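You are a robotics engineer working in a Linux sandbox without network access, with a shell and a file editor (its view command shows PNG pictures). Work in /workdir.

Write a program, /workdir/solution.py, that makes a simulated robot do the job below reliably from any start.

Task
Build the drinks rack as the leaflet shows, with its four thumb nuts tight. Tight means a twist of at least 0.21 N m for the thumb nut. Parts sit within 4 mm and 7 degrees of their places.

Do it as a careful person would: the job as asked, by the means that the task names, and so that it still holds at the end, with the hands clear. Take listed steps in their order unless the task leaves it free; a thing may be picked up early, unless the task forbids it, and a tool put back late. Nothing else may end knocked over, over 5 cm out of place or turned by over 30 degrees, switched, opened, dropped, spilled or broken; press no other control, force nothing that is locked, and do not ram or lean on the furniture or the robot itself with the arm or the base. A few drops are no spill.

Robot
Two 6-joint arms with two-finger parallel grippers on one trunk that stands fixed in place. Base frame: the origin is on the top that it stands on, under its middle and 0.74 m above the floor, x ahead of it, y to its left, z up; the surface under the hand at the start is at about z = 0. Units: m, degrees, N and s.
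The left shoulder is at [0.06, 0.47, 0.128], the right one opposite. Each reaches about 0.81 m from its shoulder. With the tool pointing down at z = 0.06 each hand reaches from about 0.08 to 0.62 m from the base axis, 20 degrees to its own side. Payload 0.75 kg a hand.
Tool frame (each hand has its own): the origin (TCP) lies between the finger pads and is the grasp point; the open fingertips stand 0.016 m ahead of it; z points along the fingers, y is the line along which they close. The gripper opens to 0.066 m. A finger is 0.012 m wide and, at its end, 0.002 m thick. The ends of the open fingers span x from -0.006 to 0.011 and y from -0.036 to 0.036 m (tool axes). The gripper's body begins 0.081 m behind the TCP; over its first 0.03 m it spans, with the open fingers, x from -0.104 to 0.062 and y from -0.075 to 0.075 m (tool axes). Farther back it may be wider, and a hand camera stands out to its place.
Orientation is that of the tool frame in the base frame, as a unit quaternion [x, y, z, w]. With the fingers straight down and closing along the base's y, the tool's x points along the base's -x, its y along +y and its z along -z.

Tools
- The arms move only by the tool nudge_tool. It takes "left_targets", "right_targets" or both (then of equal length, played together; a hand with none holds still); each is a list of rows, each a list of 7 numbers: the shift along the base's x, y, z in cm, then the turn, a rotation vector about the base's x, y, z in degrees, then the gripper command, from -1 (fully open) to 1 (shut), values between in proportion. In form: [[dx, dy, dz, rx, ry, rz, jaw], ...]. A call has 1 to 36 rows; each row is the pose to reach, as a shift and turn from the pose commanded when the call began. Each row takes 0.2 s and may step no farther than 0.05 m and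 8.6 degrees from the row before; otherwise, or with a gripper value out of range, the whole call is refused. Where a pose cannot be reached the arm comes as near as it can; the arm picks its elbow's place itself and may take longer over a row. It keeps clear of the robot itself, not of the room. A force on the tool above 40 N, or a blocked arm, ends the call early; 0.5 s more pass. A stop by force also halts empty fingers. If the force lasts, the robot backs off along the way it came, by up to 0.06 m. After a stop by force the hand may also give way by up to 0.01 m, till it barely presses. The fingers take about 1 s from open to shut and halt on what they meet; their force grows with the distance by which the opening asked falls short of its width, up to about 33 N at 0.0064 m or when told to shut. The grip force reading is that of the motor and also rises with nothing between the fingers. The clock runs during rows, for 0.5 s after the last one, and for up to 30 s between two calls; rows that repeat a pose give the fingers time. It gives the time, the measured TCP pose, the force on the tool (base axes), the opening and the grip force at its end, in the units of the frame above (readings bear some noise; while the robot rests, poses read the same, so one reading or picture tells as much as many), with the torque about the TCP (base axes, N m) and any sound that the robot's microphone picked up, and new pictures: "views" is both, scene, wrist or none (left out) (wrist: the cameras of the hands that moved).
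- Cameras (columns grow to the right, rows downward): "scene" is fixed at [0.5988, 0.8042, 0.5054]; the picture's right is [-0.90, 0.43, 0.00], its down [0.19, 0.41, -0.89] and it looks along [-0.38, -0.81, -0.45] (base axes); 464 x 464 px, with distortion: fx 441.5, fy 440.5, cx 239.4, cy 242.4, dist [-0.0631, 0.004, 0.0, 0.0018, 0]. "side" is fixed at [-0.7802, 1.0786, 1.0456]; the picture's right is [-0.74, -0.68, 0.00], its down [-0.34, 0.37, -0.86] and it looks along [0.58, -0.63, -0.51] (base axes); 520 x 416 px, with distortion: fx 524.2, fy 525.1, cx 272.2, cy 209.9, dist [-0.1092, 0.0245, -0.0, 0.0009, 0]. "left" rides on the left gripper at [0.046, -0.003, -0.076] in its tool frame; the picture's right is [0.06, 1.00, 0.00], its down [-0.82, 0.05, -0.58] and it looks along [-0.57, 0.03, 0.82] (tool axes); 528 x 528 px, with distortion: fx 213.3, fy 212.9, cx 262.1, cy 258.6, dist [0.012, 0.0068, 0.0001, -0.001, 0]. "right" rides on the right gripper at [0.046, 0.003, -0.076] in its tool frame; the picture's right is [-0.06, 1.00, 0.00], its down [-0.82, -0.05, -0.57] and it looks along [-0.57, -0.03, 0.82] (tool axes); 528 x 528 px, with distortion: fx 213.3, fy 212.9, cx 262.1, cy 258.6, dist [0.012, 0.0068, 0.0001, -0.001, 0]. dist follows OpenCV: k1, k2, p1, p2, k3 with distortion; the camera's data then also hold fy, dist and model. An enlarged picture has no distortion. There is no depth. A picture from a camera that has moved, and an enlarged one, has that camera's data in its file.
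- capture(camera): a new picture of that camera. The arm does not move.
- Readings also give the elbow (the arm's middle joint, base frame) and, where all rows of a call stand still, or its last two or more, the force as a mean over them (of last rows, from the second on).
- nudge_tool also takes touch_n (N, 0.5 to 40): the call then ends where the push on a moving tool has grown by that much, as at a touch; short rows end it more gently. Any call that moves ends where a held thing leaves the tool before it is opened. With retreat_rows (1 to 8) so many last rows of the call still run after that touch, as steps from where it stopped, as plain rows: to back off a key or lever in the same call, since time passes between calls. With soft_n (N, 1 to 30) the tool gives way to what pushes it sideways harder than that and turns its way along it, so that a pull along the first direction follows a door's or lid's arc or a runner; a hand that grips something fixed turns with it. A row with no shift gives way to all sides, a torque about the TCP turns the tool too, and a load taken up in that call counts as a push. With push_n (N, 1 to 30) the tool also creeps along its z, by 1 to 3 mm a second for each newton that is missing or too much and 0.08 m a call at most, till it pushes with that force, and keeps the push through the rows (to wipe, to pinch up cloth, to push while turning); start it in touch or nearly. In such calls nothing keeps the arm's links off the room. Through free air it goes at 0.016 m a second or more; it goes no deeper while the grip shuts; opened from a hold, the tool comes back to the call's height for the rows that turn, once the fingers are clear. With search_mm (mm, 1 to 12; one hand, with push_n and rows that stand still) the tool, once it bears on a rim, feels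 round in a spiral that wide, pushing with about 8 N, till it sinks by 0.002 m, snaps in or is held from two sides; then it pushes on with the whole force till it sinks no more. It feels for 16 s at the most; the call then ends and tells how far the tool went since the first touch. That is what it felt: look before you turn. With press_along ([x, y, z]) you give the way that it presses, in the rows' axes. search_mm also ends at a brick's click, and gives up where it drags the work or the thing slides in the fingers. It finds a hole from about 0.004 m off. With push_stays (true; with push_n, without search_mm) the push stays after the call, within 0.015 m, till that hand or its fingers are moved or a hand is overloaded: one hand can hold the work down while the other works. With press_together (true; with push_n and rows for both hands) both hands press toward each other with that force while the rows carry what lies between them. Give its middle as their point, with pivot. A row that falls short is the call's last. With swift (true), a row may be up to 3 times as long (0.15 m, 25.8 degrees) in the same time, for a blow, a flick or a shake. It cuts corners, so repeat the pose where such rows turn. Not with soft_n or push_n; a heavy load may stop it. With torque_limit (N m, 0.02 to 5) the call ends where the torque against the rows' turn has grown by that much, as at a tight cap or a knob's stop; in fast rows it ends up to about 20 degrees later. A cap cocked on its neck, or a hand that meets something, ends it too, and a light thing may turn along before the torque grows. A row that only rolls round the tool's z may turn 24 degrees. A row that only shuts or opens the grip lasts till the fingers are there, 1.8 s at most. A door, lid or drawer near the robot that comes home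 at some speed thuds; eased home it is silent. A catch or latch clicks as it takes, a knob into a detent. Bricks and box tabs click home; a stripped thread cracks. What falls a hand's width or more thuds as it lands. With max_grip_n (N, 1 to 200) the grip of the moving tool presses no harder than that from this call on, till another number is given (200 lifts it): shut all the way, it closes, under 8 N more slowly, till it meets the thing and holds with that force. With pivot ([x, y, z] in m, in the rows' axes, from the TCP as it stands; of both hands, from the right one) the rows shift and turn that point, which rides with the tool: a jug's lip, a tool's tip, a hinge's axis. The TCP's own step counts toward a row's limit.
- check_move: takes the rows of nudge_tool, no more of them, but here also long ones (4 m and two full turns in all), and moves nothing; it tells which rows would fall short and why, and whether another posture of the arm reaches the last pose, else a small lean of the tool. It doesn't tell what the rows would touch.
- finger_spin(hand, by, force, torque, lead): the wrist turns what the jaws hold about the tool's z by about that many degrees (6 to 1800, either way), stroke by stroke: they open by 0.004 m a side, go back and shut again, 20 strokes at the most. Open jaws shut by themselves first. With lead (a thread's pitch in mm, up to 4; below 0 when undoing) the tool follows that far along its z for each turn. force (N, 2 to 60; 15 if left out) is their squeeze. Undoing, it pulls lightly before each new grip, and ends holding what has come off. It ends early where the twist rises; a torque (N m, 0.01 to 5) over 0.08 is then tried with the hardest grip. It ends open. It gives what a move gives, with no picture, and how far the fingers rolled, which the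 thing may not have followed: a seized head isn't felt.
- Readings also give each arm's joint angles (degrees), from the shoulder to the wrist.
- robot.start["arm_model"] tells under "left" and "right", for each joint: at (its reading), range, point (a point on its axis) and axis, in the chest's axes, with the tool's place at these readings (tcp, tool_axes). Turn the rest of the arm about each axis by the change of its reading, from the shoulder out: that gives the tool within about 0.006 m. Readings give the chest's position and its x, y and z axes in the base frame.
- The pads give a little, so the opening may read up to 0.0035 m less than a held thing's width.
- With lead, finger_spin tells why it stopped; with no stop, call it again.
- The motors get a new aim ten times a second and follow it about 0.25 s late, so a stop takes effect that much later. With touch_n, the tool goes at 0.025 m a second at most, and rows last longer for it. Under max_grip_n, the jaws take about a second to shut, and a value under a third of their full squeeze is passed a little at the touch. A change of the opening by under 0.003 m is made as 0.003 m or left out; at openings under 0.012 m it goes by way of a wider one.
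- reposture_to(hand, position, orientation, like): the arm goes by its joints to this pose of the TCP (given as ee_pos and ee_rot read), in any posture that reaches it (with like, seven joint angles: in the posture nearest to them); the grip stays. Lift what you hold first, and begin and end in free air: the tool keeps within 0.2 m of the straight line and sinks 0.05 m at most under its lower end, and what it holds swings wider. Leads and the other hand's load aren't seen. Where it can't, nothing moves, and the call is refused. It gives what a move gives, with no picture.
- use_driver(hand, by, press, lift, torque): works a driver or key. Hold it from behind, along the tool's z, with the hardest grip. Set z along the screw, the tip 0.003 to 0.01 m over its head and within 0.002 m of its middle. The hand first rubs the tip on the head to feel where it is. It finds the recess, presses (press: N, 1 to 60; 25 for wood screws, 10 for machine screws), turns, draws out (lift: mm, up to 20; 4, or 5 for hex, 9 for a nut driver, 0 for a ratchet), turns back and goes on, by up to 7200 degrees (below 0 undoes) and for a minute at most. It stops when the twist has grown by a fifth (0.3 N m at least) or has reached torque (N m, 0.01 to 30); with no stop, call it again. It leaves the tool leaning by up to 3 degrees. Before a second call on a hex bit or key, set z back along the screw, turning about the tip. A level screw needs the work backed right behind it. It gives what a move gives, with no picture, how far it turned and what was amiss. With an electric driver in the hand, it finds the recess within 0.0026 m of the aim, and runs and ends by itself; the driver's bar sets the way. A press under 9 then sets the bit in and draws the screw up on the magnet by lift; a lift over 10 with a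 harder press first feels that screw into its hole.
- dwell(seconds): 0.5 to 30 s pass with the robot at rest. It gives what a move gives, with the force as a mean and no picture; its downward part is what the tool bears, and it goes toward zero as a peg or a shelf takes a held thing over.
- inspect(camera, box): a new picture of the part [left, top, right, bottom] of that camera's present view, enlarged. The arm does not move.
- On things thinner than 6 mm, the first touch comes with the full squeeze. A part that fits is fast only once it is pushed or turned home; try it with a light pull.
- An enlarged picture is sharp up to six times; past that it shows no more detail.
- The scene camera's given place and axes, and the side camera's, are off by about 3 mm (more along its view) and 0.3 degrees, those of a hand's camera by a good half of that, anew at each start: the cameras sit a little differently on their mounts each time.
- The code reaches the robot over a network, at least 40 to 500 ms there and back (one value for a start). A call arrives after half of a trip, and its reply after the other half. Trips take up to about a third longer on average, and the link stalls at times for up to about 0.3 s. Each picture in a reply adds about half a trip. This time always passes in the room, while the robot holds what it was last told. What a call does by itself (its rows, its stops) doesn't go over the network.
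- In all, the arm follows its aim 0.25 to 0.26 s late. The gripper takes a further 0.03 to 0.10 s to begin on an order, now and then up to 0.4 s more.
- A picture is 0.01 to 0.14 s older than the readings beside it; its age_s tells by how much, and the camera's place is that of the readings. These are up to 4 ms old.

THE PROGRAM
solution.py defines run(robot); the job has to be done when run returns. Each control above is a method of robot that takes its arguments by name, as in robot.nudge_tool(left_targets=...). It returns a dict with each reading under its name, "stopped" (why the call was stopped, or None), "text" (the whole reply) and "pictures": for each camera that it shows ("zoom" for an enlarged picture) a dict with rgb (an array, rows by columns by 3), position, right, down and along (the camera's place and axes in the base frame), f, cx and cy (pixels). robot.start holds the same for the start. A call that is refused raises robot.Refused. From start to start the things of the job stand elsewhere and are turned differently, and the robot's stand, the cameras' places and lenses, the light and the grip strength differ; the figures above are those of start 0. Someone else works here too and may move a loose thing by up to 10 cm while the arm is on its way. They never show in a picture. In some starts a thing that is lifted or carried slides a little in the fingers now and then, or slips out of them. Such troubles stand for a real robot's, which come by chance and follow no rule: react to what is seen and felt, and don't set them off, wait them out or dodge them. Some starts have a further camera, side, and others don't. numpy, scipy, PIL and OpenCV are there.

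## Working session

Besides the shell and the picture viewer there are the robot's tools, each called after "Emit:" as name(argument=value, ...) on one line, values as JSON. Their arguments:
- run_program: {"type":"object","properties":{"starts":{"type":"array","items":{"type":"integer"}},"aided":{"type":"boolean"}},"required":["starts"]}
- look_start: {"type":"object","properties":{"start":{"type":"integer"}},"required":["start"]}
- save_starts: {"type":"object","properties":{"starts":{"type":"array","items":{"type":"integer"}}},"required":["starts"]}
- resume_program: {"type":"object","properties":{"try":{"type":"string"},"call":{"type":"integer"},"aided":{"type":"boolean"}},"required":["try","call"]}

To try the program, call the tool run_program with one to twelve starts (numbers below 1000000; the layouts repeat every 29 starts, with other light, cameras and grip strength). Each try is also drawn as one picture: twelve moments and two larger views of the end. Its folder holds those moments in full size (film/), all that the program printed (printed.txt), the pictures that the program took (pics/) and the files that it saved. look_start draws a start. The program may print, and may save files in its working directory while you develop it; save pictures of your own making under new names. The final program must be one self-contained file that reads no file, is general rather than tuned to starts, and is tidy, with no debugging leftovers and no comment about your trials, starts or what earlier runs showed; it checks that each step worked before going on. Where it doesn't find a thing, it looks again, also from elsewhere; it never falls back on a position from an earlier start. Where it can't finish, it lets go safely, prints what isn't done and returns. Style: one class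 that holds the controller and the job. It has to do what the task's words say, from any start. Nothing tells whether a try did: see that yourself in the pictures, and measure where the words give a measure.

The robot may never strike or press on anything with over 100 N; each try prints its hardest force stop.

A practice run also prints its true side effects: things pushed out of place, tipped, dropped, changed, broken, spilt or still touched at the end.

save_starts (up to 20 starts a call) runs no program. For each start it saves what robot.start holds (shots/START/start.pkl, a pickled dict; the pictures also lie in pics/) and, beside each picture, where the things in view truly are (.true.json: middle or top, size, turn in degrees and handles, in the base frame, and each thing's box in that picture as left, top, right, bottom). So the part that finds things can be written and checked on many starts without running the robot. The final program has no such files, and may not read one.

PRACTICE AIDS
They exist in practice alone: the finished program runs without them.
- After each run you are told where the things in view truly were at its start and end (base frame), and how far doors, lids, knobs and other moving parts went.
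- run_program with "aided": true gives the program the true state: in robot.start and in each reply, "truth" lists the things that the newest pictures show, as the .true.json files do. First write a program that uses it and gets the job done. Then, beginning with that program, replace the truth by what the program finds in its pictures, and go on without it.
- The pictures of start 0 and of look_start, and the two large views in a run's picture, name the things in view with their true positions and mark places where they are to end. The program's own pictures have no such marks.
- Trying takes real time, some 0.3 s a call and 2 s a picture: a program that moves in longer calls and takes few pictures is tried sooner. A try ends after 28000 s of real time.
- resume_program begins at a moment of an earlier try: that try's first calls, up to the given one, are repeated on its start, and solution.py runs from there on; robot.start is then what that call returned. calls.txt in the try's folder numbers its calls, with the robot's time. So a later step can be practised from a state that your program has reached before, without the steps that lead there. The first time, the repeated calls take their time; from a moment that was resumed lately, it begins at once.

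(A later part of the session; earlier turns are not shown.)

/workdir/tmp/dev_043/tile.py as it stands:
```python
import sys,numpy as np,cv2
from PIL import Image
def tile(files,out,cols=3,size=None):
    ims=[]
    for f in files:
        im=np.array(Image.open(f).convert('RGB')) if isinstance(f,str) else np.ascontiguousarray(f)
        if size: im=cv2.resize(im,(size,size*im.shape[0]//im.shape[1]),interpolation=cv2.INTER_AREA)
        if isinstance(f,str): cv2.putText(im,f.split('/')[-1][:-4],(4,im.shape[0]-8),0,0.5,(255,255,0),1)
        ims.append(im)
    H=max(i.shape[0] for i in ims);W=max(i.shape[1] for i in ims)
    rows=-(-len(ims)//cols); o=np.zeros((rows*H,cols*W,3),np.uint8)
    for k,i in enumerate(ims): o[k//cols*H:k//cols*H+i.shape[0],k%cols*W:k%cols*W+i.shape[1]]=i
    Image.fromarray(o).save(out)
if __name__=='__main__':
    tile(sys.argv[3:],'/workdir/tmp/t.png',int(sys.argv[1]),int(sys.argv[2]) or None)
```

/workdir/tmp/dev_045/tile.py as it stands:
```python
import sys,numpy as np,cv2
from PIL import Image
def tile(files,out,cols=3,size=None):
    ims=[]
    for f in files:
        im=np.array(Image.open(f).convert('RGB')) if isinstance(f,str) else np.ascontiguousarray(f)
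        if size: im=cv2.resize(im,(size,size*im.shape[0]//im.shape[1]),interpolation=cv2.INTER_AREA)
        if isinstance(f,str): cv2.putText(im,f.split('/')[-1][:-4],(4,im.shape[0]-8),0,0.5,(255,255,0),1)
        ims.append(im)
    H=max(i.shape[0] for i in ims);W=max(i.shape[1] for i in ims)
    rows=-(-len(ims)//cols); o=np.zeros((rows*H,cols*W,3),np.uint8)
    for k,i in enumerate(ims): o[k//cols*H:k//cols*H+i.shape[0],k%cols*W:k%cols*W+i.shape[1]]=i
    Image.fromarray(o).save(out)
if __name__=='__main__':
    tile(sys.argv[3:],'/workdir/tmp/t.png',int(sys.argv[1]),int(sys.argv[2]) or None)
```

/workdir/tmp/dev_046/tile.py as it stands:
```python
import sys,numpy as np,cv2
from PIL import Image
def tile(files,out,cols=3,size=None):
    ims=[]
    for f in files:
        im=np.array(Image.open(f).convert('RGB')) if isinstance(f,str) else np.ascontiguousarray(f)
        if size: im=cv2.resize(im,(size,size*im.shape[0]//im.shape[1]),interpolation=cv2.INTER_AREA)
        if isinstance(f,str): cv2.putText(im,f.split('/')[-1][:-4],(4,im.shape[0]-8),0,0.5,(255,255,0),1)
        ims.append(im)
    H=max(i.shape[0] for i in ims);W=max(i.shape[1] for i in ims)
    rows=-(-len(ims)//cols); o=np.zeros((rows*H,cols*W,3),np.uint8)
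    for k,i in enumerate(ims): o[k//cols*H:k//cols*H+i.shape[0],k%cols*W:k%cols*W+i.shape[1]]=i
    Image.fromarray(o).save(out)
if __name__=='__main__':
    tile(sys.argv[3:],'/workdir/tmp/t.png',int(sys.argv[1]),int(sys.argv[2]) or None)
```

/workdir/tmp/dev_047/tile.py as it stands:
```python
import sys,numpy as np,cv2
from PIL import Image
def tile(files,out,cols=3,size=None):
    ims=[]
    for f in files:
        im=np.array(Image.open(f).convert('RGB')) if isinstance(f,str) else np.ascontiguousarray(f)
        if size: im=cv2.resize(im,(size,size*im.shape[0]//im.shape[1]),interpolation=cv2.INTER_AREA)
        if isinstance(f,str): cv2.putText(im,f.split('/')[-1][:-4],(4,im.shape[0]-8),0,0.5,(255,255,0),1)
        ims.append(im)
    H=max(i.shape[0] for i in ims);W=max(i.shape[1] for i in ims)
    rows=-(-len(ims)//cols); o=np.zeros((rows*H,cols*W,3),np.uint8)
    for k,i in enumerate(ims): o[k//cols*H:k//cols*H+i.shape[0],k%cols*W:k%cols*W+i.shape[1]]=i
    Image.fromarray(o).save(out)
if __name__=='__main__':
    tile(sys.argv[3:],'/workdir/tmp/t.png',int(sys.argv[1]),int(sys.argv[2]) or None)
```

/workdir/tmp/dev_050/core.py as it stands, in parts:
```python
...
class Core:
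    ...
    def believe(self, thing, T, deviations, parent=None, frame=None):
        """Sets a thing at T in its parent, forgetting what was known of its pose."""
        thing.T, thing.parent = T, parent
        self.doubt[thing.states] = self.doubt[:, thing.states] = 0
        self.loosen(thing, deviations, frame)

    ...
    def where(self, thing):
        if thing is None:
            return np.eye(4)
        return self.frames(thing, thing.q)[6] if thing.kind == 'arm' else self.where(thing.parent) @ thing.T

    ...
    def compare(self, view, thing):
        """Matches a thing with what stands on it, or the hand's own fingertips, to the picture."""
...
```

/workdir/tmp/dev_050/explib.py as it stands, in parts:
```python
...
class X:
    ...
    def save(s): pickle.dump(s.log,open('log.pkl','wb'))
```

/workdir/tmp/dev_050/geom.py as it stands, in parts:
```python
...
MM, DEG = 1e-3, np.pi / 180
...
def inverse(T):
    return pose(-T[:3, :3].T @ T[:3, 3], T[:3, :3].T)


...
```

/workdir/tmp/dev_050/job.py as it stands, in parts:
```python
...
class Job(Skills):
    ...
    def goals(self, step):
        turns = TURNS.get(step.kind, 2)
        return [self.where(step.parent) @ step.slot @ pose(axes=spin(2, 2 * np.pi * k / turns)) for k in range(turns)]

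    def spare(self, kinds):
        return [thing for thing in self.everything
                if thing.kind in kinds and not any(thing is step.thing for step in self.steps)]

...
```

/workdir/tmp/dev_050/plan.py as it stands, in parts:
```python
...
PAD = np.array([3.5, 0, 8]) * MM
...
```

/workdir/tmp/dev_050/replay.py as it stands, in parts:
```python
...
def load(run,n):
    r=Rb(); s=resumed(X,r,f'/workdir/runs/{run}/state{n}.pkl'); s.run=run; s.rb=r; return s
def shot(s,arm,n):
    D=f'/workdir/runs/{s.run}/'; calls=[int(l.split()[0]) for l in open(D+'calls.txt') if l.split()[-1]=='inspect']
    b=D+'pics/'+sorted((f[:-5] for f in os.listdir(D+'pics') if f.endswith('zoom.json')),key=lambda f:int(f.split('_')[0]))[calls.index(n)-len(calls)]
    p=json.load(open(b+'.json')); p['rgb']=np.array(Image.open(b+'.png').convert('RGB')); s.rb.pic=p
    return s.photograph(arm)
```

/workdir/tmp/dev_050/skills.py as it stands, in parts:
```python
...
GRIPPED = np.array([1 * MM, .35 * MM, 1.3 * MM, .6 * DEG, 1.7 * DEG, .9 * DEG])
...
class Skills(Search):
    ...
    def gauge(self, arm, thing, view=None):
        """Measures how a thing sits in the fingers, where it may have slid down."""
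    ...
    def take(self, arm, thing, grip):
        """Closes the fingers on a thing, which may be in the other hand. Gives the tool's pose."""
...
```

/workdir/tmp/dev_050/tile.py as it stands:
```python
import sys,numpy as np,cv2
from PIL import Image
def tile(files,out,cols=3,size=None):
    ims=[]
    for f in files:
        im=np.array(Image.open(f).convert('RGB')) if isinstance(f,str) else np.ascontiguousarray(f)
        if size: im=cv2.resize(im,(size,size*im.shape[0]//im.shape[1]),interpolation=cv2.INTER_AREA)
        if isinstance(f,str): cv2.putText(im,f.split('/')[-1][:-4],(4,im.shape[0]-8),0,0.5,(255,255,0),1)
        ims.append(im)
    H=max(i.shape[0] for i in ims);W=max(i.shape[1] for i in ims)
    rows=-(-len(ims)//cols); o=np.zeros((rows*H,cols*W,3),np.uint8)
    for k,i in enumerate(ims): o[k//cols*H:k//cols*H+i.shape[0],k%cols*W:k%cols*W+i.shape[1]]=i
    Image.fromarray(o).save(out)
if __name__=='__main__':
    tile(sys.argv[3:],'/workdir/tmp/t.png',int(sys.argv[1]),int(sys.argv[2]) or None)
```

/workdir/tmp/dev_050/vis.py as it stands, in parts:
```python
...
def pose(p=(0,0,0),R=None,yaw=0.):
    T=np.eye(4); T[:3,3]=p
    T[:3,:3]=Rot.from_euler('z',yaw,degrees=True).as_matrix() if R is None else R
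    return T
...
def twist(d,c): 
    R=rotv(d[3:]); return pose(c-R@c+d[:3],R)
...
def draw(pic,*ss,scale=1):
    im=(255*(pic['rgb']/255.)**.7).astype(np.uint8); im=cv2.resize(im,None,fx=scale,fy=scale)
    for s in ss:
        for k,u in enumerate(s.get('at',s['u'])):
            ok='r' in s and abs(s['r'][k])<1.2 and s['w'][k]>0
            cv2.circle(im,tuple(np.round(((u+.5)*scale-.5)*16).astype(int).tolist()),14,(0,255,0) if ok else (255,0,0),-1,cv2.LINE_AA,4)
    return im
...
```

```bash
cd /workdir && cat dev/devlog.py dev/build.py dev/replay.py dev/pics.py /tmp/chaos.py; cat runs/050_start226/printed.txt; sed -n 268,325p runs/050_start226/calls.txt | cut -c1-160
```

```text
"""Development logging mix-in."""
from job import *
import pickle,time,os
from PIL import Image
np.set_printoptions(precision=2,suppress=True,linewidth=200)
U=np.array([1000]*3+[1/DEG]*3)
def draw(view,*edges):
    im=(255*(view.rgb/255.)**.7).astype(np.uint8).copy()
    for e in edges:
        for k,u in enumerate(getattr(e,'at',e.pixels)):
            ok=hasattr(e,'found') and e.found[k]
            cv2.circle(im,tuple(np.round(u*16).astype(int).tolist()),14,(0,255,0) if ok else (255,0,0),-1,cv2.LINE_AA,4)
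    return im
class Log:
    out=None; npic=0; save_fits=True
    def say(s,*a):
        if s.out is None: s.out=open('out.txt','w',buffering=1)
        print(f"{s.reply['time_s']:6.1f} #{getattr(s.robot,'calls',0)}",*a,file=s.out)
    def log(s,what,*a):
        if what=='picture': a[0].rgb=a[1]['rgb']
        elif what=='measure':
            view,thing,fit=a
            if not hasattr(view,'n'): s.npic+=1; view.n=s.npic; view.edges=[]
            view.edges.append(fit.edge)
            if fit.count>=12:
                s.say(f'  pic{view.n}',view.arm.name,thing.kind,f'score {fit.score:.2f} n {fit.count} surprise {fit.surprise:.1f}',fit.step*U,'' if fit.good else 'REJECT')
            if s.save_fits: Image.fromarray(draw(view,*view.edges)).save(f'fit{view.n:03d}.jpg',quality=88)
        elif what=='reply':
            arm,r=a
            extra=[l for l in r['text'].split('\n') if l and not l.startswith(('time_s','left_','right_','chest','left joints','right joints','stopped in','head pan')) and 'joints allow' not in l]
            if r['stopped'] or extra: s.say('  REPLY',arm.name,r['stopped'],extra)
            th=s.held(arm) if hasattr(s,'held') else None
            if th is not None and getattr(s,'spying',0):
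                tr=[t for t in s.robot.r.inspect(camera=arm.name,box=[100,20,428,348]).get('truth',[]) if th.kind in t['name']]; s.robot.calls+=1
                T=s.where(arm); c=apply(s.where(th),(th.shape.low+th.shape.high)/2)
                if tr:
                    t=min(tr,key=lambda t:np.linalg.norm(np.array(t['centre'])-c)); s.say('     true in hand',apply(inverse(T),t['centre'])*1000,'tilt',t['tilt'],'w',arm.width,'z',round(t['centre'][2]*1000))
        elif what=='check':
            th=a[0]; T=s.where(th); c=apply(T,(th.shape.low+th.shape.high)/2)
            tr=[t for t in getattr(s.robot,'truth',[]) if th.kind in t['name']]
            if tr:
                t=min(tr,key=lambda t:np.linalg.norm(np.array(t['centre'])-c))
                s.say('  TRUTH',th.kind,'est-true',(c-t['centre'])*1000,'yaw',round((np.degrees(np.arctan2(T[1,0],T[0,0]))-t['yaw']+45)%90-45,1),'tilt',round(np.degrees(np.arccos(min(1,T[2,2]))),1),t.get('tilt'))
        elif what=='step': s.save()
        elif what.startswith('TROUBLE') and not isinstance(a[0],RuntimeError): s.say(what,'ODD',repr(a[0]),''.join(__import__('traceback').format_exception(a[0])))
        elif what=='trail':
            arm,q,d=a
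            if getattr(s,'verbose',0): s.say('  trail',arm.name,untwist(links(arm.q)[6]@inverse(links(q)[6]),links(q)[6][:3,3])*U,d,arm.trail[:,1]/DEG)
        else: s.say(what,*a)

class Spy:
    """Passes calls on to the robot and keeps the newest truth."""
    def __init__(s,robot): s.r=robot; s.start=robot.start; s.Refused=robot.Refused; s.truth=robot.start.get('truth',[]); s.calls=0
    def __getattr__(s,name):
        f=getattr(s.r,name)
        def call(**k):
            r=f(**k); s.calls+=1
            if name=='inspect' and 'truth' in r: s.truth=r['truth']
            return r
        return call
def _save(s):
    n=s.robot.calls+getattr(s,'offset',0); s.say('SAVED',n)
    pickle.dump({k:v for k,v in vars(s).items() if k not in('robot','out','grips','troubles')}|{'reply':{k:v for k,v in s.reply.items() if k!='pictures'}},open(f'state{n}.pkl','wb'))
def _load(s,path):
    vars(s).update(pickle.load(open(path,'rb'))); vars(s).setdefault('caution',0); vars(s).setdefault('deck_home',None); s.offset=int(path.split('state')[-1][:-4])
    if len(s.steps)==20:
        s.steps.insert(9,Record(kind='check',parent=s.base,slot=np.eye(4),thing=None,done=s.steps[9].done)); s.steps.append(Record(kind='check',parent=s.deck,slot=np.eye(4),thing=None,done=False))
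    for st in s.steps: vars(st).setdefault('tries',0)
    for a in s.arms: vars(a).setdefault('casts',[])
    for t in s.everything:
        t.shape=SHAPES[t.kind]; vars(t).setdefault('errand',None); vars(t).setdefault('fallen',False)
        if t.last is not None and t.last.ndim==1: t.last=pose(t.last)
Log.save=_save; Log.restore=_load
def resumed(cls,robot,path):
    s=cls.__new__(cls); s.robot=Spy(robot); s.restore(path); s.troubles=(RuntimeError,robot.Refused); s.grips={k:grips_for(k) for k in DEPTH}
    return s
def _peek(s,point,name,half=22):
    p=s.robot.start['pictures'].get('scene') or s.robot.capture(camera='scene')['pictures']['scene']
    u=apply(inverse(s.camera_pose(p)),point); u=u[:2]/u[2]; u=u*(1-.063*(u@u))*p['f']+[p['cx'],p['cy']]
    x,y=np.clip(u,half,463-half).astype(int).tolist()
    Image.fromarray(s.robot.inspect(camera='scene',box=[x-half,y-half,x+half,y+half])['pictures']['zoom']['rgb']).save(name+'.png')
Log.peek=_peek
"""build.py final|debug [tail-file] : joins the modules into /workdir/solution.py"""
import sys,re,os
D='/workdir/dev/'; mode=sys.argv[1]; out=os.environ.get('OUT','/workdir/solution.py')
tops,bodies=[],[]
for m in 'geom shapes sight core plan search skills job'.split():
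    s=open(D+m+'.py').read(); s=re.sub(r'^from (geom|shapes|sight|core|plan|search|skills) import \*\n','',s,flags=re.M)
    s=re.sub(r'^U = .*\n','',s,flags=re.M)
    k=re.search(r'^class \w+(\(\w+\))?:\n',s,flags=re.M)
    tops.append((s[:k.start()] if k else s).strip('\n'))
    if k: bodies.append(s[k.end():].strip('\n'))
init=re.match(r'(.*?)\n\n(?=    # ---)',bodies[-1],flags=re.S); bodies[-1]=bodies[-1][init.end():]; bodies.insert(0,init.group(1))
head=open(D+'head.txt').read()
text=head+'\n\n\n'.join(t for t in tops if t)+'\n\n\nclass RackBuilder:\n    """Keeps a picture of the table and of its own errors, and builds the rack step by step."""\n\n'+'\n\n'.join(bodies)+'\n'
if mode=='final':
    text=text.replace("    def log(self, *a):\n        pass\n\n","")
    text=re.sub(r'^ *self\.log\(.*\n','',text,flags=re.M)
    text=re.sub(r'^.*# LOG\n','',text,flags=re.M)
    text+='\n\ndef run(robot):\n    RackBuilder(robot).build()\n'
else:
    text="import os; os.environ['OMP_NUM_THREADS']=os.environ['OPENBLAS_NUM_THREADS']='1'\n"+text+open(D+'devlog.py').read().replace('from job import *','import traceback')+'\nclass X(Log,RackBuilder): pass\ncv2.setNumThreads(1)\n'
    text+=open(sys.argv[2]).read() if len(sys.argv)>2 else '''def run(robot):
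    s=X(Spy(robot))
    try: s.build()
    except Exception: s.say(traceback.format_exc()); s.save()
'''
open(out,'w').write(text)
"""Offline helpers: a restored state with saved pictures."""
import os; os.environ['OMP_NUM_THREADS']='1'
from devlog import *
import json,sys
class Rb:
    Refused=KeyError; start={}
    def inspect(s,camera,box): return dict(pictures=dict(zoom=s.pic))
    def check_move(s,**k): return dict(text='')
class X(Log,Job):
    save_fits=False
    def say(s,*a): print(*a)
def load(run,n):
    r=Rb(); s=resumed(X,r,f'/workdir/runs/{run}/state{n}.pkl'); s.run=run; s.rb=r; return s
def shot(s,arm,n):
    D=f'/workdir/runs/{s.run}/'; calls=[int(l.split()[0]) for l in open(D+'calls.txt') if l.split()[-1]=='inspect']
    b=D+'pics/'+sorted((f[:-5] for f in os.listdir(D+'pics') if f.endswith('zoom.json')),key=lambda f:int(f.split('_')[0]))[calls.index(n)-len(calls)]
    p=json.load(open(b+'.json')); p['rgb']=np.array(Image.open(b+'.png').convert('RGB')); s.rb.pic=p
    return s.photograph(arm)
"""pics.py run call... : file names of the pictures of those inspect calls"""
import sys,glob
run=sys.argv[1]; calls=[int(l.split()[0]) for l in open(f'/workdir/runs/{run}/calls.txt') if l.rstrip().endswith('inspect')]
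files=sorted(glob.glob(f'/workdir/runs/{run}/pics/*_zoom.png'),key=lambda f:int(f.split('/')[-1].split('_')[0]))
print(len(calls),len(files),file=sys.stderr)
m=dict(zip(calls,files)); print(*[m[int(c)] for c in sys.argv[2:]])

class C(X):
    """Lets go of chosen parts on their way, to practise the recoveries."""
    doom=(); now=None
    def travel(s,arm,q,corners=None):
        th=s.held(arm)
        if th is not None and s.now in s.doom and q is not None:
            s.doom=[d for d in s.doom if d!=s.now]
            way=corners or s.route(arm,q); path=[arm.q]
            for c in way: path+=s.between(path[-1],c,.028)
            f=s.dice.uniform(0,1)**1.5; k=int(f*len(path))
            if k: s.follow(arm,path[1:k+1])
            at=s.where(th)[:3,3]; s.say('DROPPING',th.kind,round(f,2),at*1000)
            try: s.set_fingers(arm,arm.width+.012)
            finally:
                s.robot.dwell(seconds=1); s.peek(at*[1,1,.3],f'drop{s.robot.calls}',90); s.save()
        super().travel(arm,q,corners)
    def upto(s,n,most=8,only=None):
        while (k:=next((k for k,st in enumerate(s.steps[:n]) if not st.done),None)) is not None:
            st=s.steps[k]; s.now=k; st.tries+=1
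            if st.tries>most:
                s.say('FAILED STEP',k,st.kind); s.save()
                for o in s.steps:
                    if o.kind==st.kind and o.parent is st.parent: o.done=True
                continue
            try: s.carry_out(st)
            except s.troubles as e: s.say('TROUBLE',e); s.recover()
            if st.done: s.caution=0; s.say('STEP DONE',k,st.kind,st.tries); s.save()
def chaos(robot,doom,n):
    s=C(Spy(robot)); s.doom=doom; s.dice=np.random.default_rng(int(abs(robot.start['left_ee_pos'][0]*1e4+robot.start['right_ee_pos'][1]*1e6)))
    try:
        try: s.survey(s.everything,thorough=True)
        except s.troubles as e: s.say('TROUBLE',e); s.recover()
        s.upto(n)
    except Exception: s.say(traceback.format_exc()); s.save()
Trying again: the post does not sit in its place.
Trying again: the post is out of reach.
Trying again: the post is out of reach.
Trying again: the post is out of reach.
Trying again: the post is out of reach.
Trying again: the post is out of reach.
Trying again: the post is out of reach.
Trying again: the post is out of reach.
Trying again: the post is out of reach.
Trying again: the post is out of reach.
Trying again: the post is out of reach.
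Trying again: the post is out of reach.
Trying again: the post is out of reach.
Trying again: the post is out of reach.
Trying again: the post is out of reach.
Not done: post on the base, check on the base, deck on the base, nut on the deck, nut on the deck, nut on the deck, nut on the deck, sign on the deck, divider on the deck, divider on the deck, red tag on the deck, orange tag on the deck, yellow tag on the deck, check on the deck.
268 418.1 s inspect
269 420.3 s nudge_tool
270 421.4 s nudge_tool
271 422.3 s nudge_tool
272 423.2 s nudge_tool
273 424.1 s nudge_tool
274 426.1 s nudge_tool
275 427.8 s nudge_tool
276 429.1 s nudge_tool
277 429.3 s inspect
278 436.2 s nudge_tool
279 436.4 s inspect
280 436.9 s inspect
281 439.4 s nudge_tool
282 440.4 s nudge_tool
283 441.4 s nudge_tool
284 442.8 s nudge_tool
285 443.8 s nudge_tool
286 444.7 s nudge_tool
287 445.6 s nudge_tool
288 447.0 s nudge_tool
289 447.9 s nudge_tool
290 448.8 s nudge_tool
291 449.7 s nudge_tool
292 451.0 s nudge_tool
293 453.3 s nudge_tool
294 453.5 s inspect
295 453.9 s inspect
296 454.8 s inspect
297 457.9 s nudge_tool
298 459.4 s nudge_tool
299 460.7 s nudge_tool
300 460.9 s inspect
301 466.7 s nudge_tool
302 470.6 s nudge_tool
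303 470.8 s inspect
304 475.3 s nudge_tool
305 481.1 s nudge_tool
306 481.2 s inspect
307 487.6 s nudge_tool
308 491.5 s nudge_tool
309 491.7 s inspect
310 496.6 s nudge_tool
311 501.6 s nudge_tool
312 501.8 s inspect
313 507.9 s nudge_tool
314 512.0 s nudge_tool
315 512.2 s inspect
316 516.2 s nudge_tool
317 516.4 s inspect
318 525.2 s nudge_tool
319 525.4 s inspect
320 527.3 s inspect
321 533.7 s nudge_tool
322 533.9 s inspect
323 537.0 s inspect
324 542.8 s nudge_tool
325 543.0 s inspect
```

```bash
cd /workdir && python3 dev/tile.py 3 450 $(python3 dev/pics.py 050_start226 277 279 280 294 295 296 300 319 322)
```

```text
146 146
```

View /workdir/tmp/t.png

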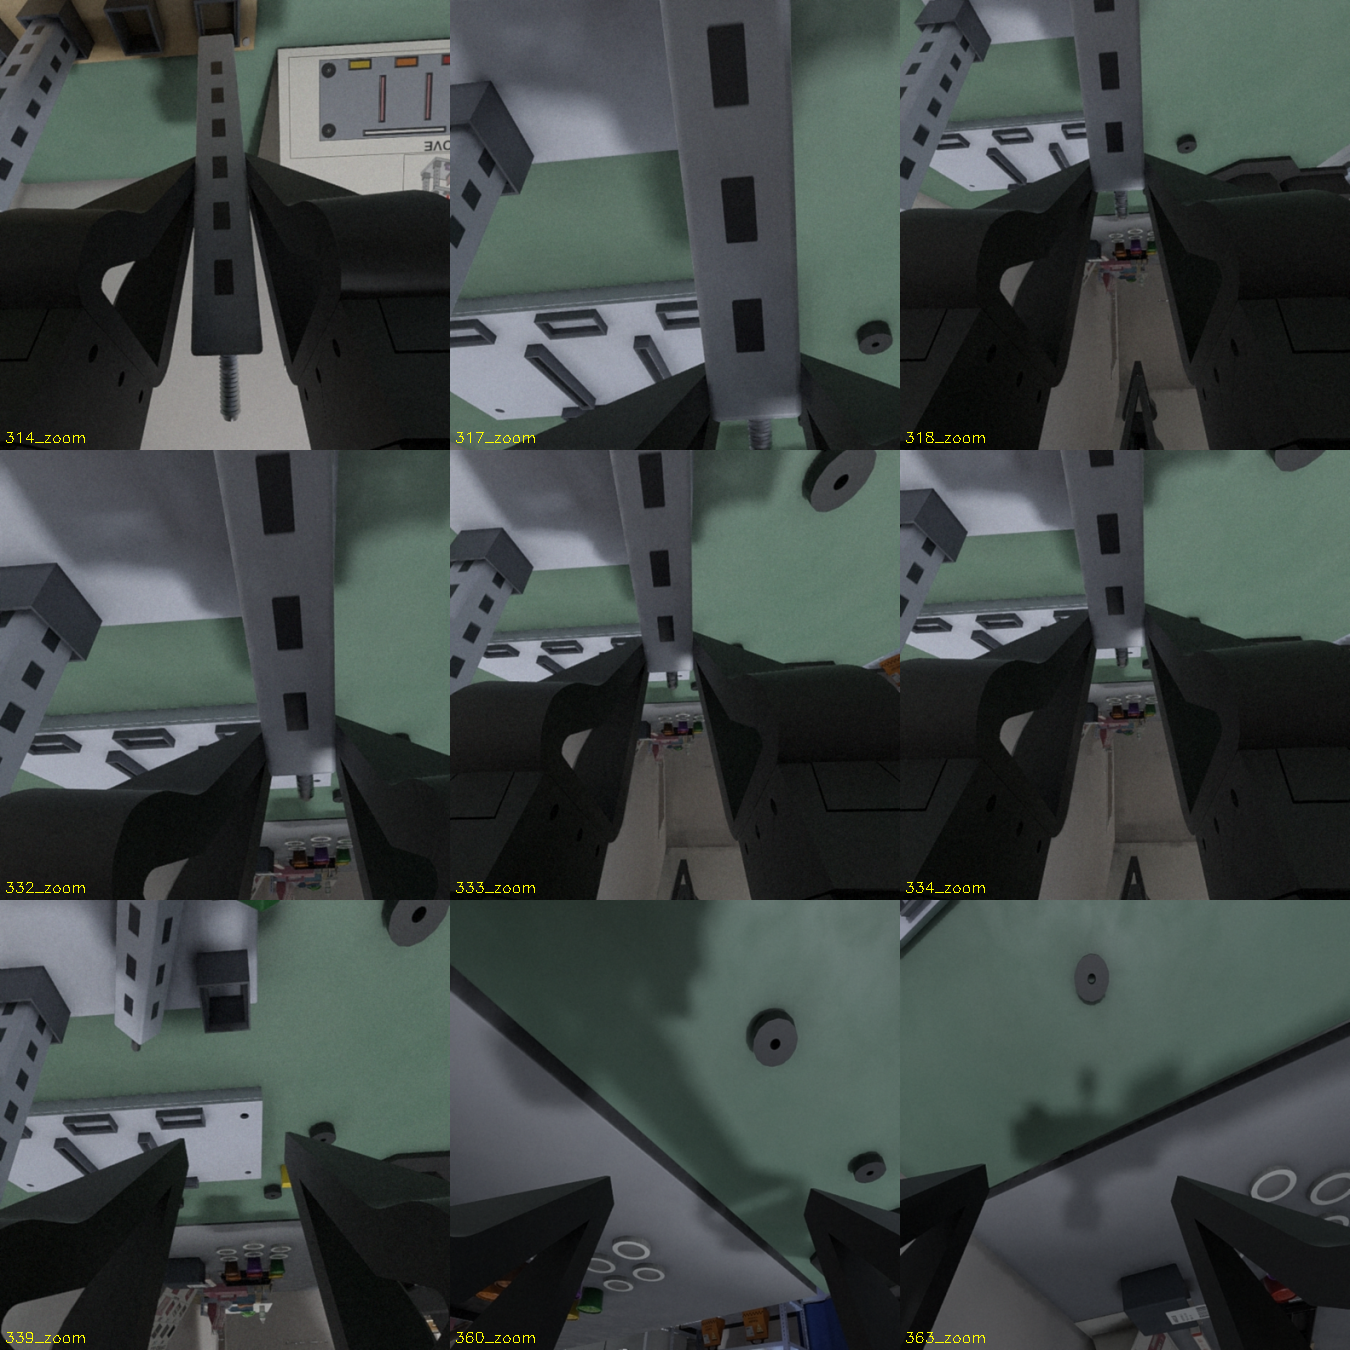

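```bash
cd /workdir && grep -n "PLAN\|SAVED\|in hand\|TROUBLE" runs/051_start226/out.txt | sed -n 1,90p | cut -c1-170; cat dev/gauges.py; python3 dev/gauges.py runs/048_start*
```

```text
110:  72.8 #42 PLAN green left left tilt 0 0.012 0.1 False [239.73  23.31   0.09] [290.53  75.05  17.95]
119:  96.6 #56   in hand [ 0.81  0.06 -1.27  0.13  1.4   0.23]
124: 105.8 #60   in hand [ 1.53  0.06 -1.79  0.09 -0.2   0.15]
126: 105.8 #61   in hand 2 [ 1.24  0.06 -1.62  0.09 -0.19  0.21]
131: 108.0 #64   in hand [ 1.37  0.05 -1.8   0.1   0.07  0.16]
133: 108.0 #65   in hand 2 [ 1.22  0.04 -1.7   0.15  0.09  0.2 ]
144: 124.2 #81   in hand [ 1.49  0.02 -2.08  0.15 -1.05  0.17]
146: 124.2 #82   in hand 2 [ 1.67  0.07 -2.01  0.09 -1.79  0.27]
153: 130.4 #86 SAVED 86
154: 130.4 #86 PLAN blue right right tilt 0 0.012 0.0 False [ 144.27 -119.6    -0.04] [292.34 -10.9   18.  ]
163: 153.0 #99   in hand [-0.75  0.01 -2.47  0.33  1.1   0.15]
168: 164.6 #103   in hand [-0.82 -0.   -2.96  0.3  -0.52  0.14]
170: 164.6 #104   in hand 2 [-0.75 -0.02 -2.52  0.26 -0.53  0.07]
175: 167.0 #107   in hand [-0.68 -0.02 -2.71  0.26 -0.58  0.06]
177: 167.0 #108   in hand 2 [-0.71 -0.01 -2.47  0.26 -0.55 -0.  ]
185: 173.7 #115   in hand [-0.54 -0.02 -2.32  0.25 -1.64 -0.02]
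187: 173.7 #116   in hand 2 [-0.71 -0.01 -2.19  0.29 -1.28 -0.02]
194: 179.8 #120 SAVED 120
195: 179.8 #120 PLAN purple left left tilt 30 0.012 1.3 False [477.92 -28.75   0.01] [293.21 -95.74  18.05]
205: 204.7 #137   in hand [ 0.78 -0.02  1.09  0.05 -0.5   0.31]
210: 216.2 #141   in hand [ 0.91 -0.08  0.74  0.11  0.24  0.3 ]
212: 216.2 #142   in hand 2 [ 0.62 -0.05  0.45  0.06  0.48  0.21]
217: 218.8 #145   in hand [ 1.27 -0.1   0.83  0.11 -0.13  0.16]
219: 218.8 #146   in hand 2 [ 0.87 -0.04  0.67 -0.05 -0.34  0.12]
230: 235.1 #162   in hand [ 1.03 -0.05  0.94 -0.08 -1.2   0.1 ]
232: 235.1 #163   in hand 2 [ 0.89 -0.02  0.73 -0.11 -0.88  0.04]
239: 241.1 #167 SAVED 167
240: 241.1 #167 PLAN divider right right tilt 10 0.005 0.4 False [ 295.71 -412.56    8.02] [357.38  34.03  18.  ]
254: 279.0 #183   in hand [-1.12 -0.03 -0.17 -0.09  0.34  0.33]
256: 279.0 #184   in hand 2 [-1.12 -0.03 -0.17 -0.09  0.34  0.33]
261: 282.4 #187   in hand [-0.87 -0.16  0.15  0.54  0.6   0.47]
263: 282.4 #188   in hand 2 [-0.87 -0.16  0.15  0.54  0.6   0.47]
276: 293.5 #199   in hand [-0.6  -0.18  0.3   0.58  0.65  0.52]
278: 293.5 #200   in hand 2 [-0.61  0.02  0.16  0.28  0.59  0.33]
290: 308.9 #207 SAVED 207
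291: 308.9 #207 PLAN divider right right tilt 0 0.005 0.1 False [ 295.69 -360.15    8.02] [359.16 -51.62  18.01]
301: 341.3 #222   in hand [-0.45 -0.03 -0.92  1.07  0.58  1.13]
303: 341.3 #223   in hand 2 [-0.45 -0.03 -0.92  1.07  0.58  1.13]
308: 344.1 #226   in hand [-0.18 -0.21 -0.69  1.34  0.72  1.16]
310: 344.1 #227   in hand 2 [-0.18 -0.08 -0.8   1.21  0.6   0.71]
318: 351.5 #234   in hand [ 0.12 -0.13 -0.57  1.24  0.97  0.7 ]
320: 351.5 #235   in hand 2 [ 0.16 -0.08 -0.81  1.13  0.87  0.63]
327: 357.6 #239 SAVED 239
328: 357.6 #239 PLAN post right right tilt 50 0.02 4.5 False [ 495.2  -302.85    8.03] [411.   137.14  17.99]
336: 382.6 #251   in hand [-0.22 -0.07 -0.07 -0.06 -0.41 -0.08]
339: 392.7 #255   in hand [-0.1  -0.04 -0.03 -0.24 -0.18 -0.19]
348: 409.0 #270   in hand [-0.07 -0.02 -0.06 -0.46 -0.34 -0.15]
354: 414.5 #274 SAVED 274
355: 414.5 #274 PLAN post right right tilt 30 0.02 1.9 False [ 494.67 -244.76    8.01] [299.06 135.82  18.06]
363: 431.8 #285   in hand [ 0.85 -0.    0.1   0.39  0.17 -0.62]
367: 438.9 #288   in hand [ 0.84 -0.01  0.16  0.32  0.17 -0.65]
376: 454.6 #303   in hand [ 0.64 -0.01  0.67  0.19  0.68 -0.69]
382: 460.2 #307 SAVED 307
383: 460.2 #307 PLAN post right right tilt 0 0.02 0.0 False [ 496.68 -418.7     8.03] [ 414.62 -152.82   17.98]
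395: 477.7 #318   in hand [ 0.07  0.03 -1.63  0.44 -0.04 -0.14]
403: 487.4 #321   in hand [-0.47 -0.01 -0.36  0.39  0.19 -0.11]
414: 496.4 #328   in hand [-0.42 -0.01 -0.4   0.33  0.23 -0.14]
420: 503.6 #332 SAVED 332
421: 503.6 #332 PLAN post right right tilt 0 0.02 0.0 False [ 496.   -360.73    8.03] [ 302.61 -154.19   18.01]
433: 519.8 #343   in hand [ 0.52 -0.03 -2.46 -0.    0.12 -0.04]
437: 526.2 #346   in hand [-0.53 -0.06  0.65 -0.09  0.28 -0.29]
445: 537.9 #357   in hand [ 0.01 -0.05 -0.71 -0.08  0.14 -0.31]
451: 543.8 #361 SAVED 361
498: 592.8 #379 SAVED 379
499: 597.6 #380 SAVED 380
import sys,re,collections,numpy as np
C=collections.defaultdict(list); big=[]
for run in sys.argv[1:]:
    L=open(run+'/out.txt').read().split('\n')
    for i,l in enumerate(L):
        if re.search(r'  in hand \[',l):
            j=i-1; P=[]
            while j>=0 and ('TRUTH' in L[j]): j-=1
            m=re.search(r'pic(\d+) (\w+) (\w+) score',L[j])
            if not m: C['none'].append(0); continue
            key=m.groups()
            while (m:=re.search(r'pic(\d+) (\w+) (\w+) score ([\d.]+) n (\d+)',L[j])) and m.groups()[:3]==key:
                P.append((float(m[4]),'REJECT' not in L[j])); j-=1
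            k=key[2]; k='tag' if k in('red','green','blue','purple','orange','yellow') else k
            plan=next(p for p in L[i::-1] if ' PLAN ' in p or ' PINCH ' in p).split()
            own=key[1] in plan[4:6] if plan[2]=='PLAN' else True
            C[k,'own' if own else 'other'].append(max([s for s,g in P if g],default=0))
            v=np.array(l.split('[')[1].split(']')[0].split(),float)
            if k in('post','sign','divider','deck') and (np.abs(v[:3]).max()>5 or np.abs(v[3:]).max()>5): big.append((run[-12:],l.split()[1],k,own,max(P)[0],v.round(0).tolist()))
for k,v in sorted(C.items(),key=str): v=np.array(v); print(k,len(v),'failed',(v==0).sum(),'pct',np.percentile(v[v>0],[0,2,10,50]).round(2) if (v>0).any() else '')
for b in big[:40]: print(*b)
('deck', 'other') 37 failed 0 pct [0.69 0.75 0.79 0.83]
('deck', 'own') 17 failed 0 pct [0.73 0.74 0.8  0.84]
('divider', 'other') 147 failed 0 pct [0.62 0.65 0.72 0.81]
('nut', 'own') 220 failed 0 pct [0.61 0.7  0.74 0.83]
('post', 'own') 149 failed 2 pct [0.6  0.63 0.66 0.81]
('sign', 'other') 36 failed 0 pct [0.73 0.74 0.76 0.88]
('tag', 'other') 227 failed 0 pct [0.62 0.68 0.78 0.85]
('tag', 'own') 97 failed 0 pct [0.68 0.71 0.74 0.81]
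048_start122 #216 divider False 0.74 [0.0, -0.0, 6.0, 1.0, 0.0, 1.0]
048_start122 #220 divider False 0.76 [0.0, -0.0, 6.0, 1.0, 0.0, 0.0]
048_start122 #237 divider False 0.79 [1.0, -0.0, 6.0, 1.0, 0.0, 0.0]
048_start126 #353 post True 0.63 [-1.0, -0.0, 39.0, 0.0, -1.0, -0.0]
048_start127 #292 post True 0.81 [3.0, -0.0, 15.0, -0.0, 0.0, -0.0]
048_start127 #296 post True 0.8 [4.0, -0.0, 15.0, -0.0, 0.0, -0.0]
048_start127 #311 post True 0.79 [4.0, -0.0, 15.0, -0.0, -1.0, -0.0]
048_start128 #293 post True 0.94 [2.0, 0.0, 9.0, -0.0, 2.0, 0.0]
```

```bash
cd /workdir && python3 - <<'E'
import glob,re
for run in sorted(glob.glob('runs/04[0-8]_start*')):
    try: L=open(run+'/out.txt').read().split('\n')
    except: continue
    for i,l in enumerate(L):
        if '  in hand [' in l:
            j=i-1
            while 'TRUTH' in L[j]: j-=1
            m=re.search(r'pic(\d+) (\w+) (\w+) score',L[j])
            if not m: continue
            key=m.groups(); P=[]
            while (m:=re.search(r'pic(\d+) (\w+) (\w+) score ([\d.]+) n (\d+)',L[j])) and m.groups()[:3]==key:
                P.append((float(m[4]),'REJECT' not in L[j])); j-=1
            if not any(g for _,g in P):
                nxt=next((x for x in L[i:] if 'TROUBLE' in x or 'SAVED' in x),'')
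                print(run,l.split()[1],key,[s for s,_ in P[::-1]],'|',nxt[:80])
E
sed -n '/ PLAN post/,/SAVED/p' runs/048_start126/out.txt | cut -c1-150 | sed -n '/#33[0-9]/,$p' | head -70
```

```text
runs/042_start16 #203 ('189', 'right', 'purple') [0.57, 0.47, 0.5, 0.38, 0.23] | 1124.3 #211 TROUBLE the purple does not sit in its place
runs/044_start107 #297 ('101', 'right', 'post') [0.57, 0.57, 0.41, 0.45, 0.45] |  538.1 #316 SAVED 316
runs/045_start3 #283 ('87', 'left', 'divider') [0.4, 0.39, 0.23, 0.23, 0.34] |  575.7 #304 SAVED 304
runs/046_start4 #268 ('93', 'right', 'post') [0.5, 0.51, 0.48, 0.26, 0.24] |  564.0 #295 TROUBLE the post is the other way round
runs/046_start4 #291 ('98', 'right', 'post') [0.46, 0.45, 0.44, 0.18, 0.14] |  564.0 #295 TROUBLE the post is the other way round
runs/047_start109 #142 ('62', 'right', 'blue') [0.58, 0.58, 0.6, 0.53, 0.55] |  283.3 #157 SAVED 157
runs/047_start109 #152 ('66', 'right', 'blue') [0.57, 0.54, 0.57, 0.5, 0.45] |  283.3 #157 SAVED 157
runs/047_start112 #313 ('103', 'right', 'post') [0.6, 0.52, 0.5, 0.44, 0.43] |  555.8 #324 SAVED 324
runs/047_start116 #975 ('204', 'left', 'nut') [0.59, 0.59] | 1978.8 #1119 SAVED 1119
runs/047_start117 #347 ('103', 'right', 'post') [0.54, 0.57, 0.49, 0.44, 0.49] |  611.9 #366 SAVED 366
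runs/048_start120 #305 ('105', 'right', 'post') [0.58, 0.41, 0.38, 0.47, 0.45] |  555.2 #320 SAVED 320
runs/048_start123 #330 ('112', 'right', 'post') [0.59, 0.59, 0.39, 0.42, 0.42] |  504.1 #341 SAVED 341
 484.5 #330   pic110 right base score 0.85 n 274 surprise 1.7 [ 0.58 -0.33  0.13  0.12  0.11  0.01] 
 484.5 #331   pic111 right post score 0.63 n 313 surprise 0.2 [ 0.04 -0.17  0.44  0.14  0.05 -0.02] 
 484.5 #331   pic111 right post score 0.63 n 312 surprise 1.6 [ 0.05  3.84 -5.27  0.14  0.05 -0.03] 
 484.5 #331   pic111 right post score 0.57 n 303 surprise 2.6 [ 0.05  6.76 -7.43  0.64  0.05  0.02] REJECT
 484.5 #331   pic111 right post score 0.47 n 265 surprise 0.7 [ 0.14 -0.23  0.9   0.32  0.04  0.08] REJECT
 484.5 #331   pic111 right post score 0.47 n 264 surprise 1.6 [ 0.15  3.72 -4.68  0.4   0.03  0.1 ] REJECT
 484.5 #331   in hand [ 0.21 -0.03 -0.41 -0.34  0.03 -0.1 ]
 489.0 #334   lined up [-0.62 -0.25 -0.78 -0.3  -0.17  0.01]
 490.2 #335   entered [ 0.3   0.4  20.85  0.04 -0.17  0.11] [0.8, 0.2, 2.0]
 492.6 #336   seated [ 0.27  0.05  0.08  0.27 -0.04 -0.6 ] [-0.7, -0.3, 8.7]
 492.6 #337   pic112 right base score 0.95 n 261 surprise 1.2 [ 0.04 -0.32  0.19  0.11  0.01 -0.02] 
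 492.6 #338   pic113 right post score 0.72 n 282 surprise 0.6 [-0.01 -0.05 -0.13  0.25 -0.05 -0.14] 
 492.6 #338   pic113 right post score 0.72 n 281 surprise 1.9 [ 0.    3.99 -5.79  0.28 -0.05 -0.14] 
 492.6 #338   pic113 right post score 0.72 n 281 surprise 3.5 [  0.01   8.04 -11.5    0.29  -0.06  -0.12] 
 492.6 #338   pic113 right post score 0.56 n 213 surprise 0.4 [ 0.04  0.19 -0.3   0.32 -0.07 -0.03] REJECT
 492.6 #338   pic113 right post score 0.57 n 214 surprise 1.8 [ 0.04  4.15 -5.8   0.4  -0.07 -0.01] REJECT
 492.6 #338   in hand [ 0.22 -0.01 -0.49 -0.26  0.28 -0.19]
 492.6 #338   short [-0.34 -0.15  0.26  0.2   0.25 -0.44]
 499.3 #342   pic114 right base score 0.76 n 569 surprise 0.6 [ 0.09 -0.18 -0.16 -0.01  0.06  0.  ] 
 499.3 #342   pic114 right post score 0.71 n 386 surprise 0.4 [-0.1   0.01 -0.35 -0.29 -0.09  0.2 ] 
 499.3 #342   placed [-0.21 -0.08  0.26  0.02 -0.29 -0.22]
 499.3 #342 SAVED 342
 499.3 #342 PLAN post right right tilt 0 0.02 0.0 False [ 502.01 -306.8     8.04] [ 310.1  -157.3    17.98]
 503.2 #344   pic115 right tray score 0.76 n 1200 surprise 1.1 [ 0.4   0.07  0.2   0.01  0.06 -0.08] 
 503.2 #344   pic115 right post score 0.81 n 472 surprise 0.5 [ 0.15  0.01  0.18 -0.04  0.06 -0.16] 
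 508.3 #348   lined up [ 0.05  0.55 -0.43  0.05  0.18 -0.09]
 510.9 #350   gripped 0.0191 33.2 [ 0.57  0.03 -0.82 -0.17 -0.06 -0.09]
 513.8 #353   pic116 right post score 0.39 n 264 surprise 1.4 [-0.07  0.53  3.17  2.11 -0.45 -0.43] REJECT
 513.8 #353   pic116 right post score 0.39 n 308 surprise 2.7 [-0.49 -6.76  3.07 -4.95  0.52 -0.3 ] REJECT
 513.8 #353   pic116 right post score 0.43 n 279 surprise 2.5 [-0.39 -6.5   5.86 -3.13  0.32 -0.41] REJECT
 513.8 #353   pic116 right post score 0.51 n 265 surprise 2.3 [-0.42 -5.61  6.82 -1.4   0.01 -0.36] REJECT
 513.8 #353   pic116 right post score 0.63 n 270 surprise 2.8 [-0.01 -5.07 10.42 -0.63  0.13 -0.32] 
 513.8 #353   in hand [-1.1  -0.05 38.56  0.12 -0.57 -0.33]
 518.1 #354   REPLY right stopped in row 7 (right hand): the held thing left the tool; the commanded pose is now the measured one ['heard: thud']
 519.8 #355 TROUBLE the post slipped out of the fingers
 530.3 #361   pic117 right base score 0.78 n 207 surprise 0.9 [-0.52 -0.7  -0.41  0.07  0.09 -0.06] 
 530.3 #361   pic117 right tray score 0.86 n 704 surprise 0.3 [-0.46 -0.26 -0.09 -0.01  0.01 -0.06] 
 530.3 #361   tumbled post 1 0.143 [ 524.43 -229.9    78.8 ] [ 0.3  -0.95 -0.12]
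 540.5 #364   pic118 right base score 0.70 n 261 surprise 0.7 [-0.62 -0.11  0.02 -0.02 -0.09  0.06] 
 540.5 #364   pic118 right tray score 0.72 n 458 surprise 0.8 [-0.5  -0.04 -0.17  0.01  0.   -0.04] 
 540.5 #364   tumbled post 2 0.206 [ 540.9  -207.88   14.11] [-0.15  0.99 -0.  ]
 540.5 #365   pic119 right post score 0.86 n 382 surprise 1.6 [-1.76 -0.88  2.15 -2.72 -4.86 -2.23] 
 540.5 #365   pic119 right post score 0.66 n 405 surprise 1.7 [-0.9  -1.55  2.49 -3.23 -4.6  -2.12] 
 540.5 #365   pic119 right post score 0.71 n 393 surprise 1.9 [-1.56 -1.15  2.57 -3.2  -4.59 -2.11] 
 540.5 #365   pic119 right post score 0.62 n 372 surprise 2.0 [-2.17 -0.86  3.17 -3.28 -4.5  -2.08] REJECT
 540.5 #365   pic119 right post score 0.68 n 352 surprise 1.5 [-2.43 -0.59  2.4  -2.58 -4.92 -2.31] 
 540.5 #365   pic119 right post score 0.67 n 399 surprise 1.6 [-1.09 -1.12  1.74 -2.7  -4.89 -2.28] 
 540.5 #365 FOUND post [ 543.05 -207.18   12.17] [-0.12  0.99  0.01]
 547.0 #367   pic120 right post score 0.91 n 411 surprise 0.9 [-0.24  0.32 -1.22  0.28 -0.23 -0.12] 
 547.0 #367   merits [171.5 112.  103.   49.   68.  107. ]
 547.0 #367 EXAMINED post [ 543.23 -207.6    13.17] [-0.12  0.99  0.  ]
 547.0 #367 PLAN post right left tilt -35 0.02 19.3 False [ 552.83 -290.05   12.9 ] [ 310.19 -156.8    17.97]
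 552.9 #369   pic121 right post score 0.91 n 302 surprise 0.9 [-1.36  1.77  0.74 -0.22  0.49  1.27] 
 554.5 #371   pic122 right post score 0.85 n 317 surprise 0.3 [ 0.43 -0.01 -0.03  0.13  0.04  0.21] 
 557.4 #374   lined up [ 0.32 -0.19  0.76 -0.12 -0.16 -0.39]
 560.1 #376   gripped 0.0191 32.9 [-2.63 -0.8  -2.2   0.2   0.26  0.18]
 563.2 #379   pic123 right post score 0.91 n 372 surprise 5.0 [ 1.77 -0.53  0.21 -0.32 -0.11  0.57] 
 563.2 #379   in hand [-1.82  1.58 -1.57 -0.25 -0.2   0.45]
 572.4 #382   pic124 right post score 0.72 n 256 surprise 1.4 [ 0.18 -3.29  1.21  3.64 -0.18 -0.18] 
 572.4 #382   pic124 right post score 0.73 n 256 surprise 1.8 [ 0.31  0.54 -0.57  3.63 -0.19 -0.21] 
 572.4 #382   pic124 right post score 0.73 n 256 surprise 2.6 [ 0.44  4.37 -2.35  3.63 -0.2  -0.23] 
 572.4 #382   pic124 right post score 0.72 n 255 surprise 3.7 [ 0.57  8.19 -4.14  3.62 -0.2  -0.24] 
 572.4 #382   pic124 right post score 0.56 n 259 surprise 4.3 [ 0.43  9.87 -4.05  4.8  -0.24 -0.26] REJECT
 572.4 #382   in hand [-1.85  1.74 -1.15 -0.22  3.44  0.4 ]
 578.8 #384   pic125 left post score 0.84 n 166 surprise 0.5 [-1.17  1.25  0.38 -0.03  0.11 -0.31] 
 578.8 #384   in hand [-1.87  1.74 -2.95 -0.19  3.76  0.39]
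 578.8 #384   merits [59.  17.5 30.5 27.  23.5 25.5]
 584.3 #386   pic126 left post score 0.88 n 250 surprise 1.2 [ 0.38 -0.41  0.56  0.1  -0.11  0.08] 
 589.1 #390   lined up [ 0.24  0.82 -0.89  0.07  0.04 -0.19]
 591.8 #392   gripped 0.0192 32.7 [-0.41 -0.56  0.04 -0.03 -0.04 -0.  ]
```

```bash
cd /workdir && cat > /tmp/g1.py <<'E'
import sys; sys.path.insert(0,'/workdir/dev')
from replay import *
s=load('051_start226',274); s.run='050_start226'
step=next(st for st in s.steps if not st.done)
plans=[(s.plan(t,s.goals(step)),t) for t in s.spare(['post'])]
plan,post=min(plans,key=lambda e:e[0].cost); arm=plan.take.arm; arm.grip=plan.take.grip; arm.width=.019
print(plan.take.grip.tilt,(inverse(arm.grip.T))[:3,3])
s.believe(post,inverse(arm.grip.T),GRIPPED,arm,pose(PAD))
v=shot(s,arm,277); s.gauge(arm,post,v)
v=shot(s,arm,280); print(v.f,v.centre)
T0=post.T; s.gauge(arm,post,v)
down=-s.where(arm)[2,:3]*[1,0,1]
import time; t=time.time()
s.say=lambda *a:None
for L in np.arange(0,.071,.01):
    row=[]
    for a in range(-45,46,15):
        post.T=twist(np.r_[0,0,0,0,a*DEG,0],PAD)@pose(down*L)@T0
        f=s.compare(v,post); row.append(f'{f.score:.2f}/{f.count:3d}/{f.surprise:.0f}')
    print(round(L*1000),*row)
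print(time.time()-t)
E
python3 /tmp/g1.py
```

```text
30 [0.05 0.   0.08]
  pic96 right post score 0.84 n 175 surprise 1.0 [-0.07  1.41 -0.78 -0.08  0.13 -0.71] 
  in hand [-0.68 -0.05 -1.45  0.3  -0.06 -0.64]
243.2 [261.1 231.1]
  pic97 right post score 0.20 n 174 surprise 1.6 [ 0.09 -1.78  1.97 -6.75  0.39  0.27] REJECT
  pic97 right post score 0.18 n 169 surprise 1.8 [-0.15  1.13 -6.2  -2.36  0.07  0.09] REJECT
  pic97 right post score 0.16 n 168 surprise 1.6 [ 0.    2.07 -5.37  2.2  -0.19 -0.07] REJECT
  pic97 right post score 0.20 n 188 surprise 1.9 [-0.36 -3.02 -4.63 -2.52  0.21  0.1 ] REJECT
  pic97 right post score 0.21 n 181 surprise 1.2 [-0.07  1.35 -3.94 -1.78  0.17  0.04] REJECT
  in hand [-0.68 -0.05 -1.45  0.3  -0.06 -0.64]
0 0.41/ 27/2 0.22/218/3 0.19/185/2 0.20/174/2 0.41/162/4 0.53/145/3 0.57/144/1
10 0.40/ 63/2 0.22/194/2 0.23/186/3 0.15/162/1 0.21/156/1 0.57/145/4 0.55/144/4
20 0.28/ 83/2 0.24/234/3 0.24/172/1 0.19/191/2 0.28/148/3 0.52/142/4 0.56/138/2
30 0.49/ 84/2 0.22/149/2 0.22/181/1 0.19/178/2 0.20/140/1 0.41/145/4 0.58/137/3
40 0.27/ 75/3 0.21/167/2 0.22/190/2 0.16/166/2 0.25/132/3 0.55/136/5 0.62/135/2
50 0.41/ 71/2 0.21/203/3 0.19/180/1 0.19/183/1 0.31/147/3 0.51/136/6 0.66/149/4
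60 0.42/ 83/4 0.29/ 76/4 0.20/168/3 0.19/178/3 0.30/148/3 0.51/128/5 0.68/149/3
70 0.46/ 61/2 0.30/ 70/2 0.15/156/2 0.12/146/1 0.31/149/5 0.55/128/6 0.68/150/4
12.754991292953491
```

```bash
cd /workdir && cat >> /tmp/g1.py <<'E'
ims=[]
for L in np.arange(.03,.071,.01):
    row=[]
    for a in range(35,66,5):
        post.T=twist(np.r_[0,0,0,0,a*DEG,0],PAD)@pose(down*L)@T0
        f=s.compare(v,post); row.append(f'{f.score:.2f}/{f.count:3d}/{f.surprise:.0f}'); ims.append((f.score,L,a,f))
    print(round(L*1000),*row)
ims.sort(key=lambda e:-e[0])
Image.fromarray(np.hstack([draw(v,e[3].edge) for e in ims[:3]])).save('/workdir/tmp/t.png'); print([e[:3] for e in ims[:3]], [e[3].step*U for e in ims[:3]])
E
sed -i 's/^for L in np.arange(0,.071,.01):/for L in ():/' /tmp/g1.py; python3 /tmp/g1.py | tail -7
```

```text
4.5299530029296875e-06
30 0.59/141/4 0.57/139/3 0.58/137/3 0.62/135/4 0.62/140/4 0.61/138/4 0.58/137/5
40 0.50/135/4 0.57/133/3 0.62/135/2 0.63/136/2 0.62/138/2 0.58/142/3 0.56/145/4
50 0.59/134/5 0.60/134/4 0.66/149/4 0.70/152/4 0.58/137/4 0.57/130/4 0.72/130/6
60 0.58/142/5 0.63/145/4 0.68/149/3 0.70/148/2 0.69/149/3 0.69/135/5 0.69/128/6
70 0.61/145/5 0.68/149/5 0.68/150/4 0.67/147/3 0.68/151/4 0.69/129/6 0.50/123/5
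[(np.float64(0.7230769230769231), np.float64(0.05), 65), (np.float64(0.7027027027027027), np.float64(0.060000000000000005), 50), (np.float64(0.6973684210526315), np.float64(0.05), 50)] [array([ -1.09, -16.51,   6.63, -18.62,   0.66,   0.68]), array([-0.47, -0.11, -0.4 , -4.08,  0.24,  0.35]), array([-1.08, -9.16, -4.54, -4.23,  0.34,  0.35])]
```

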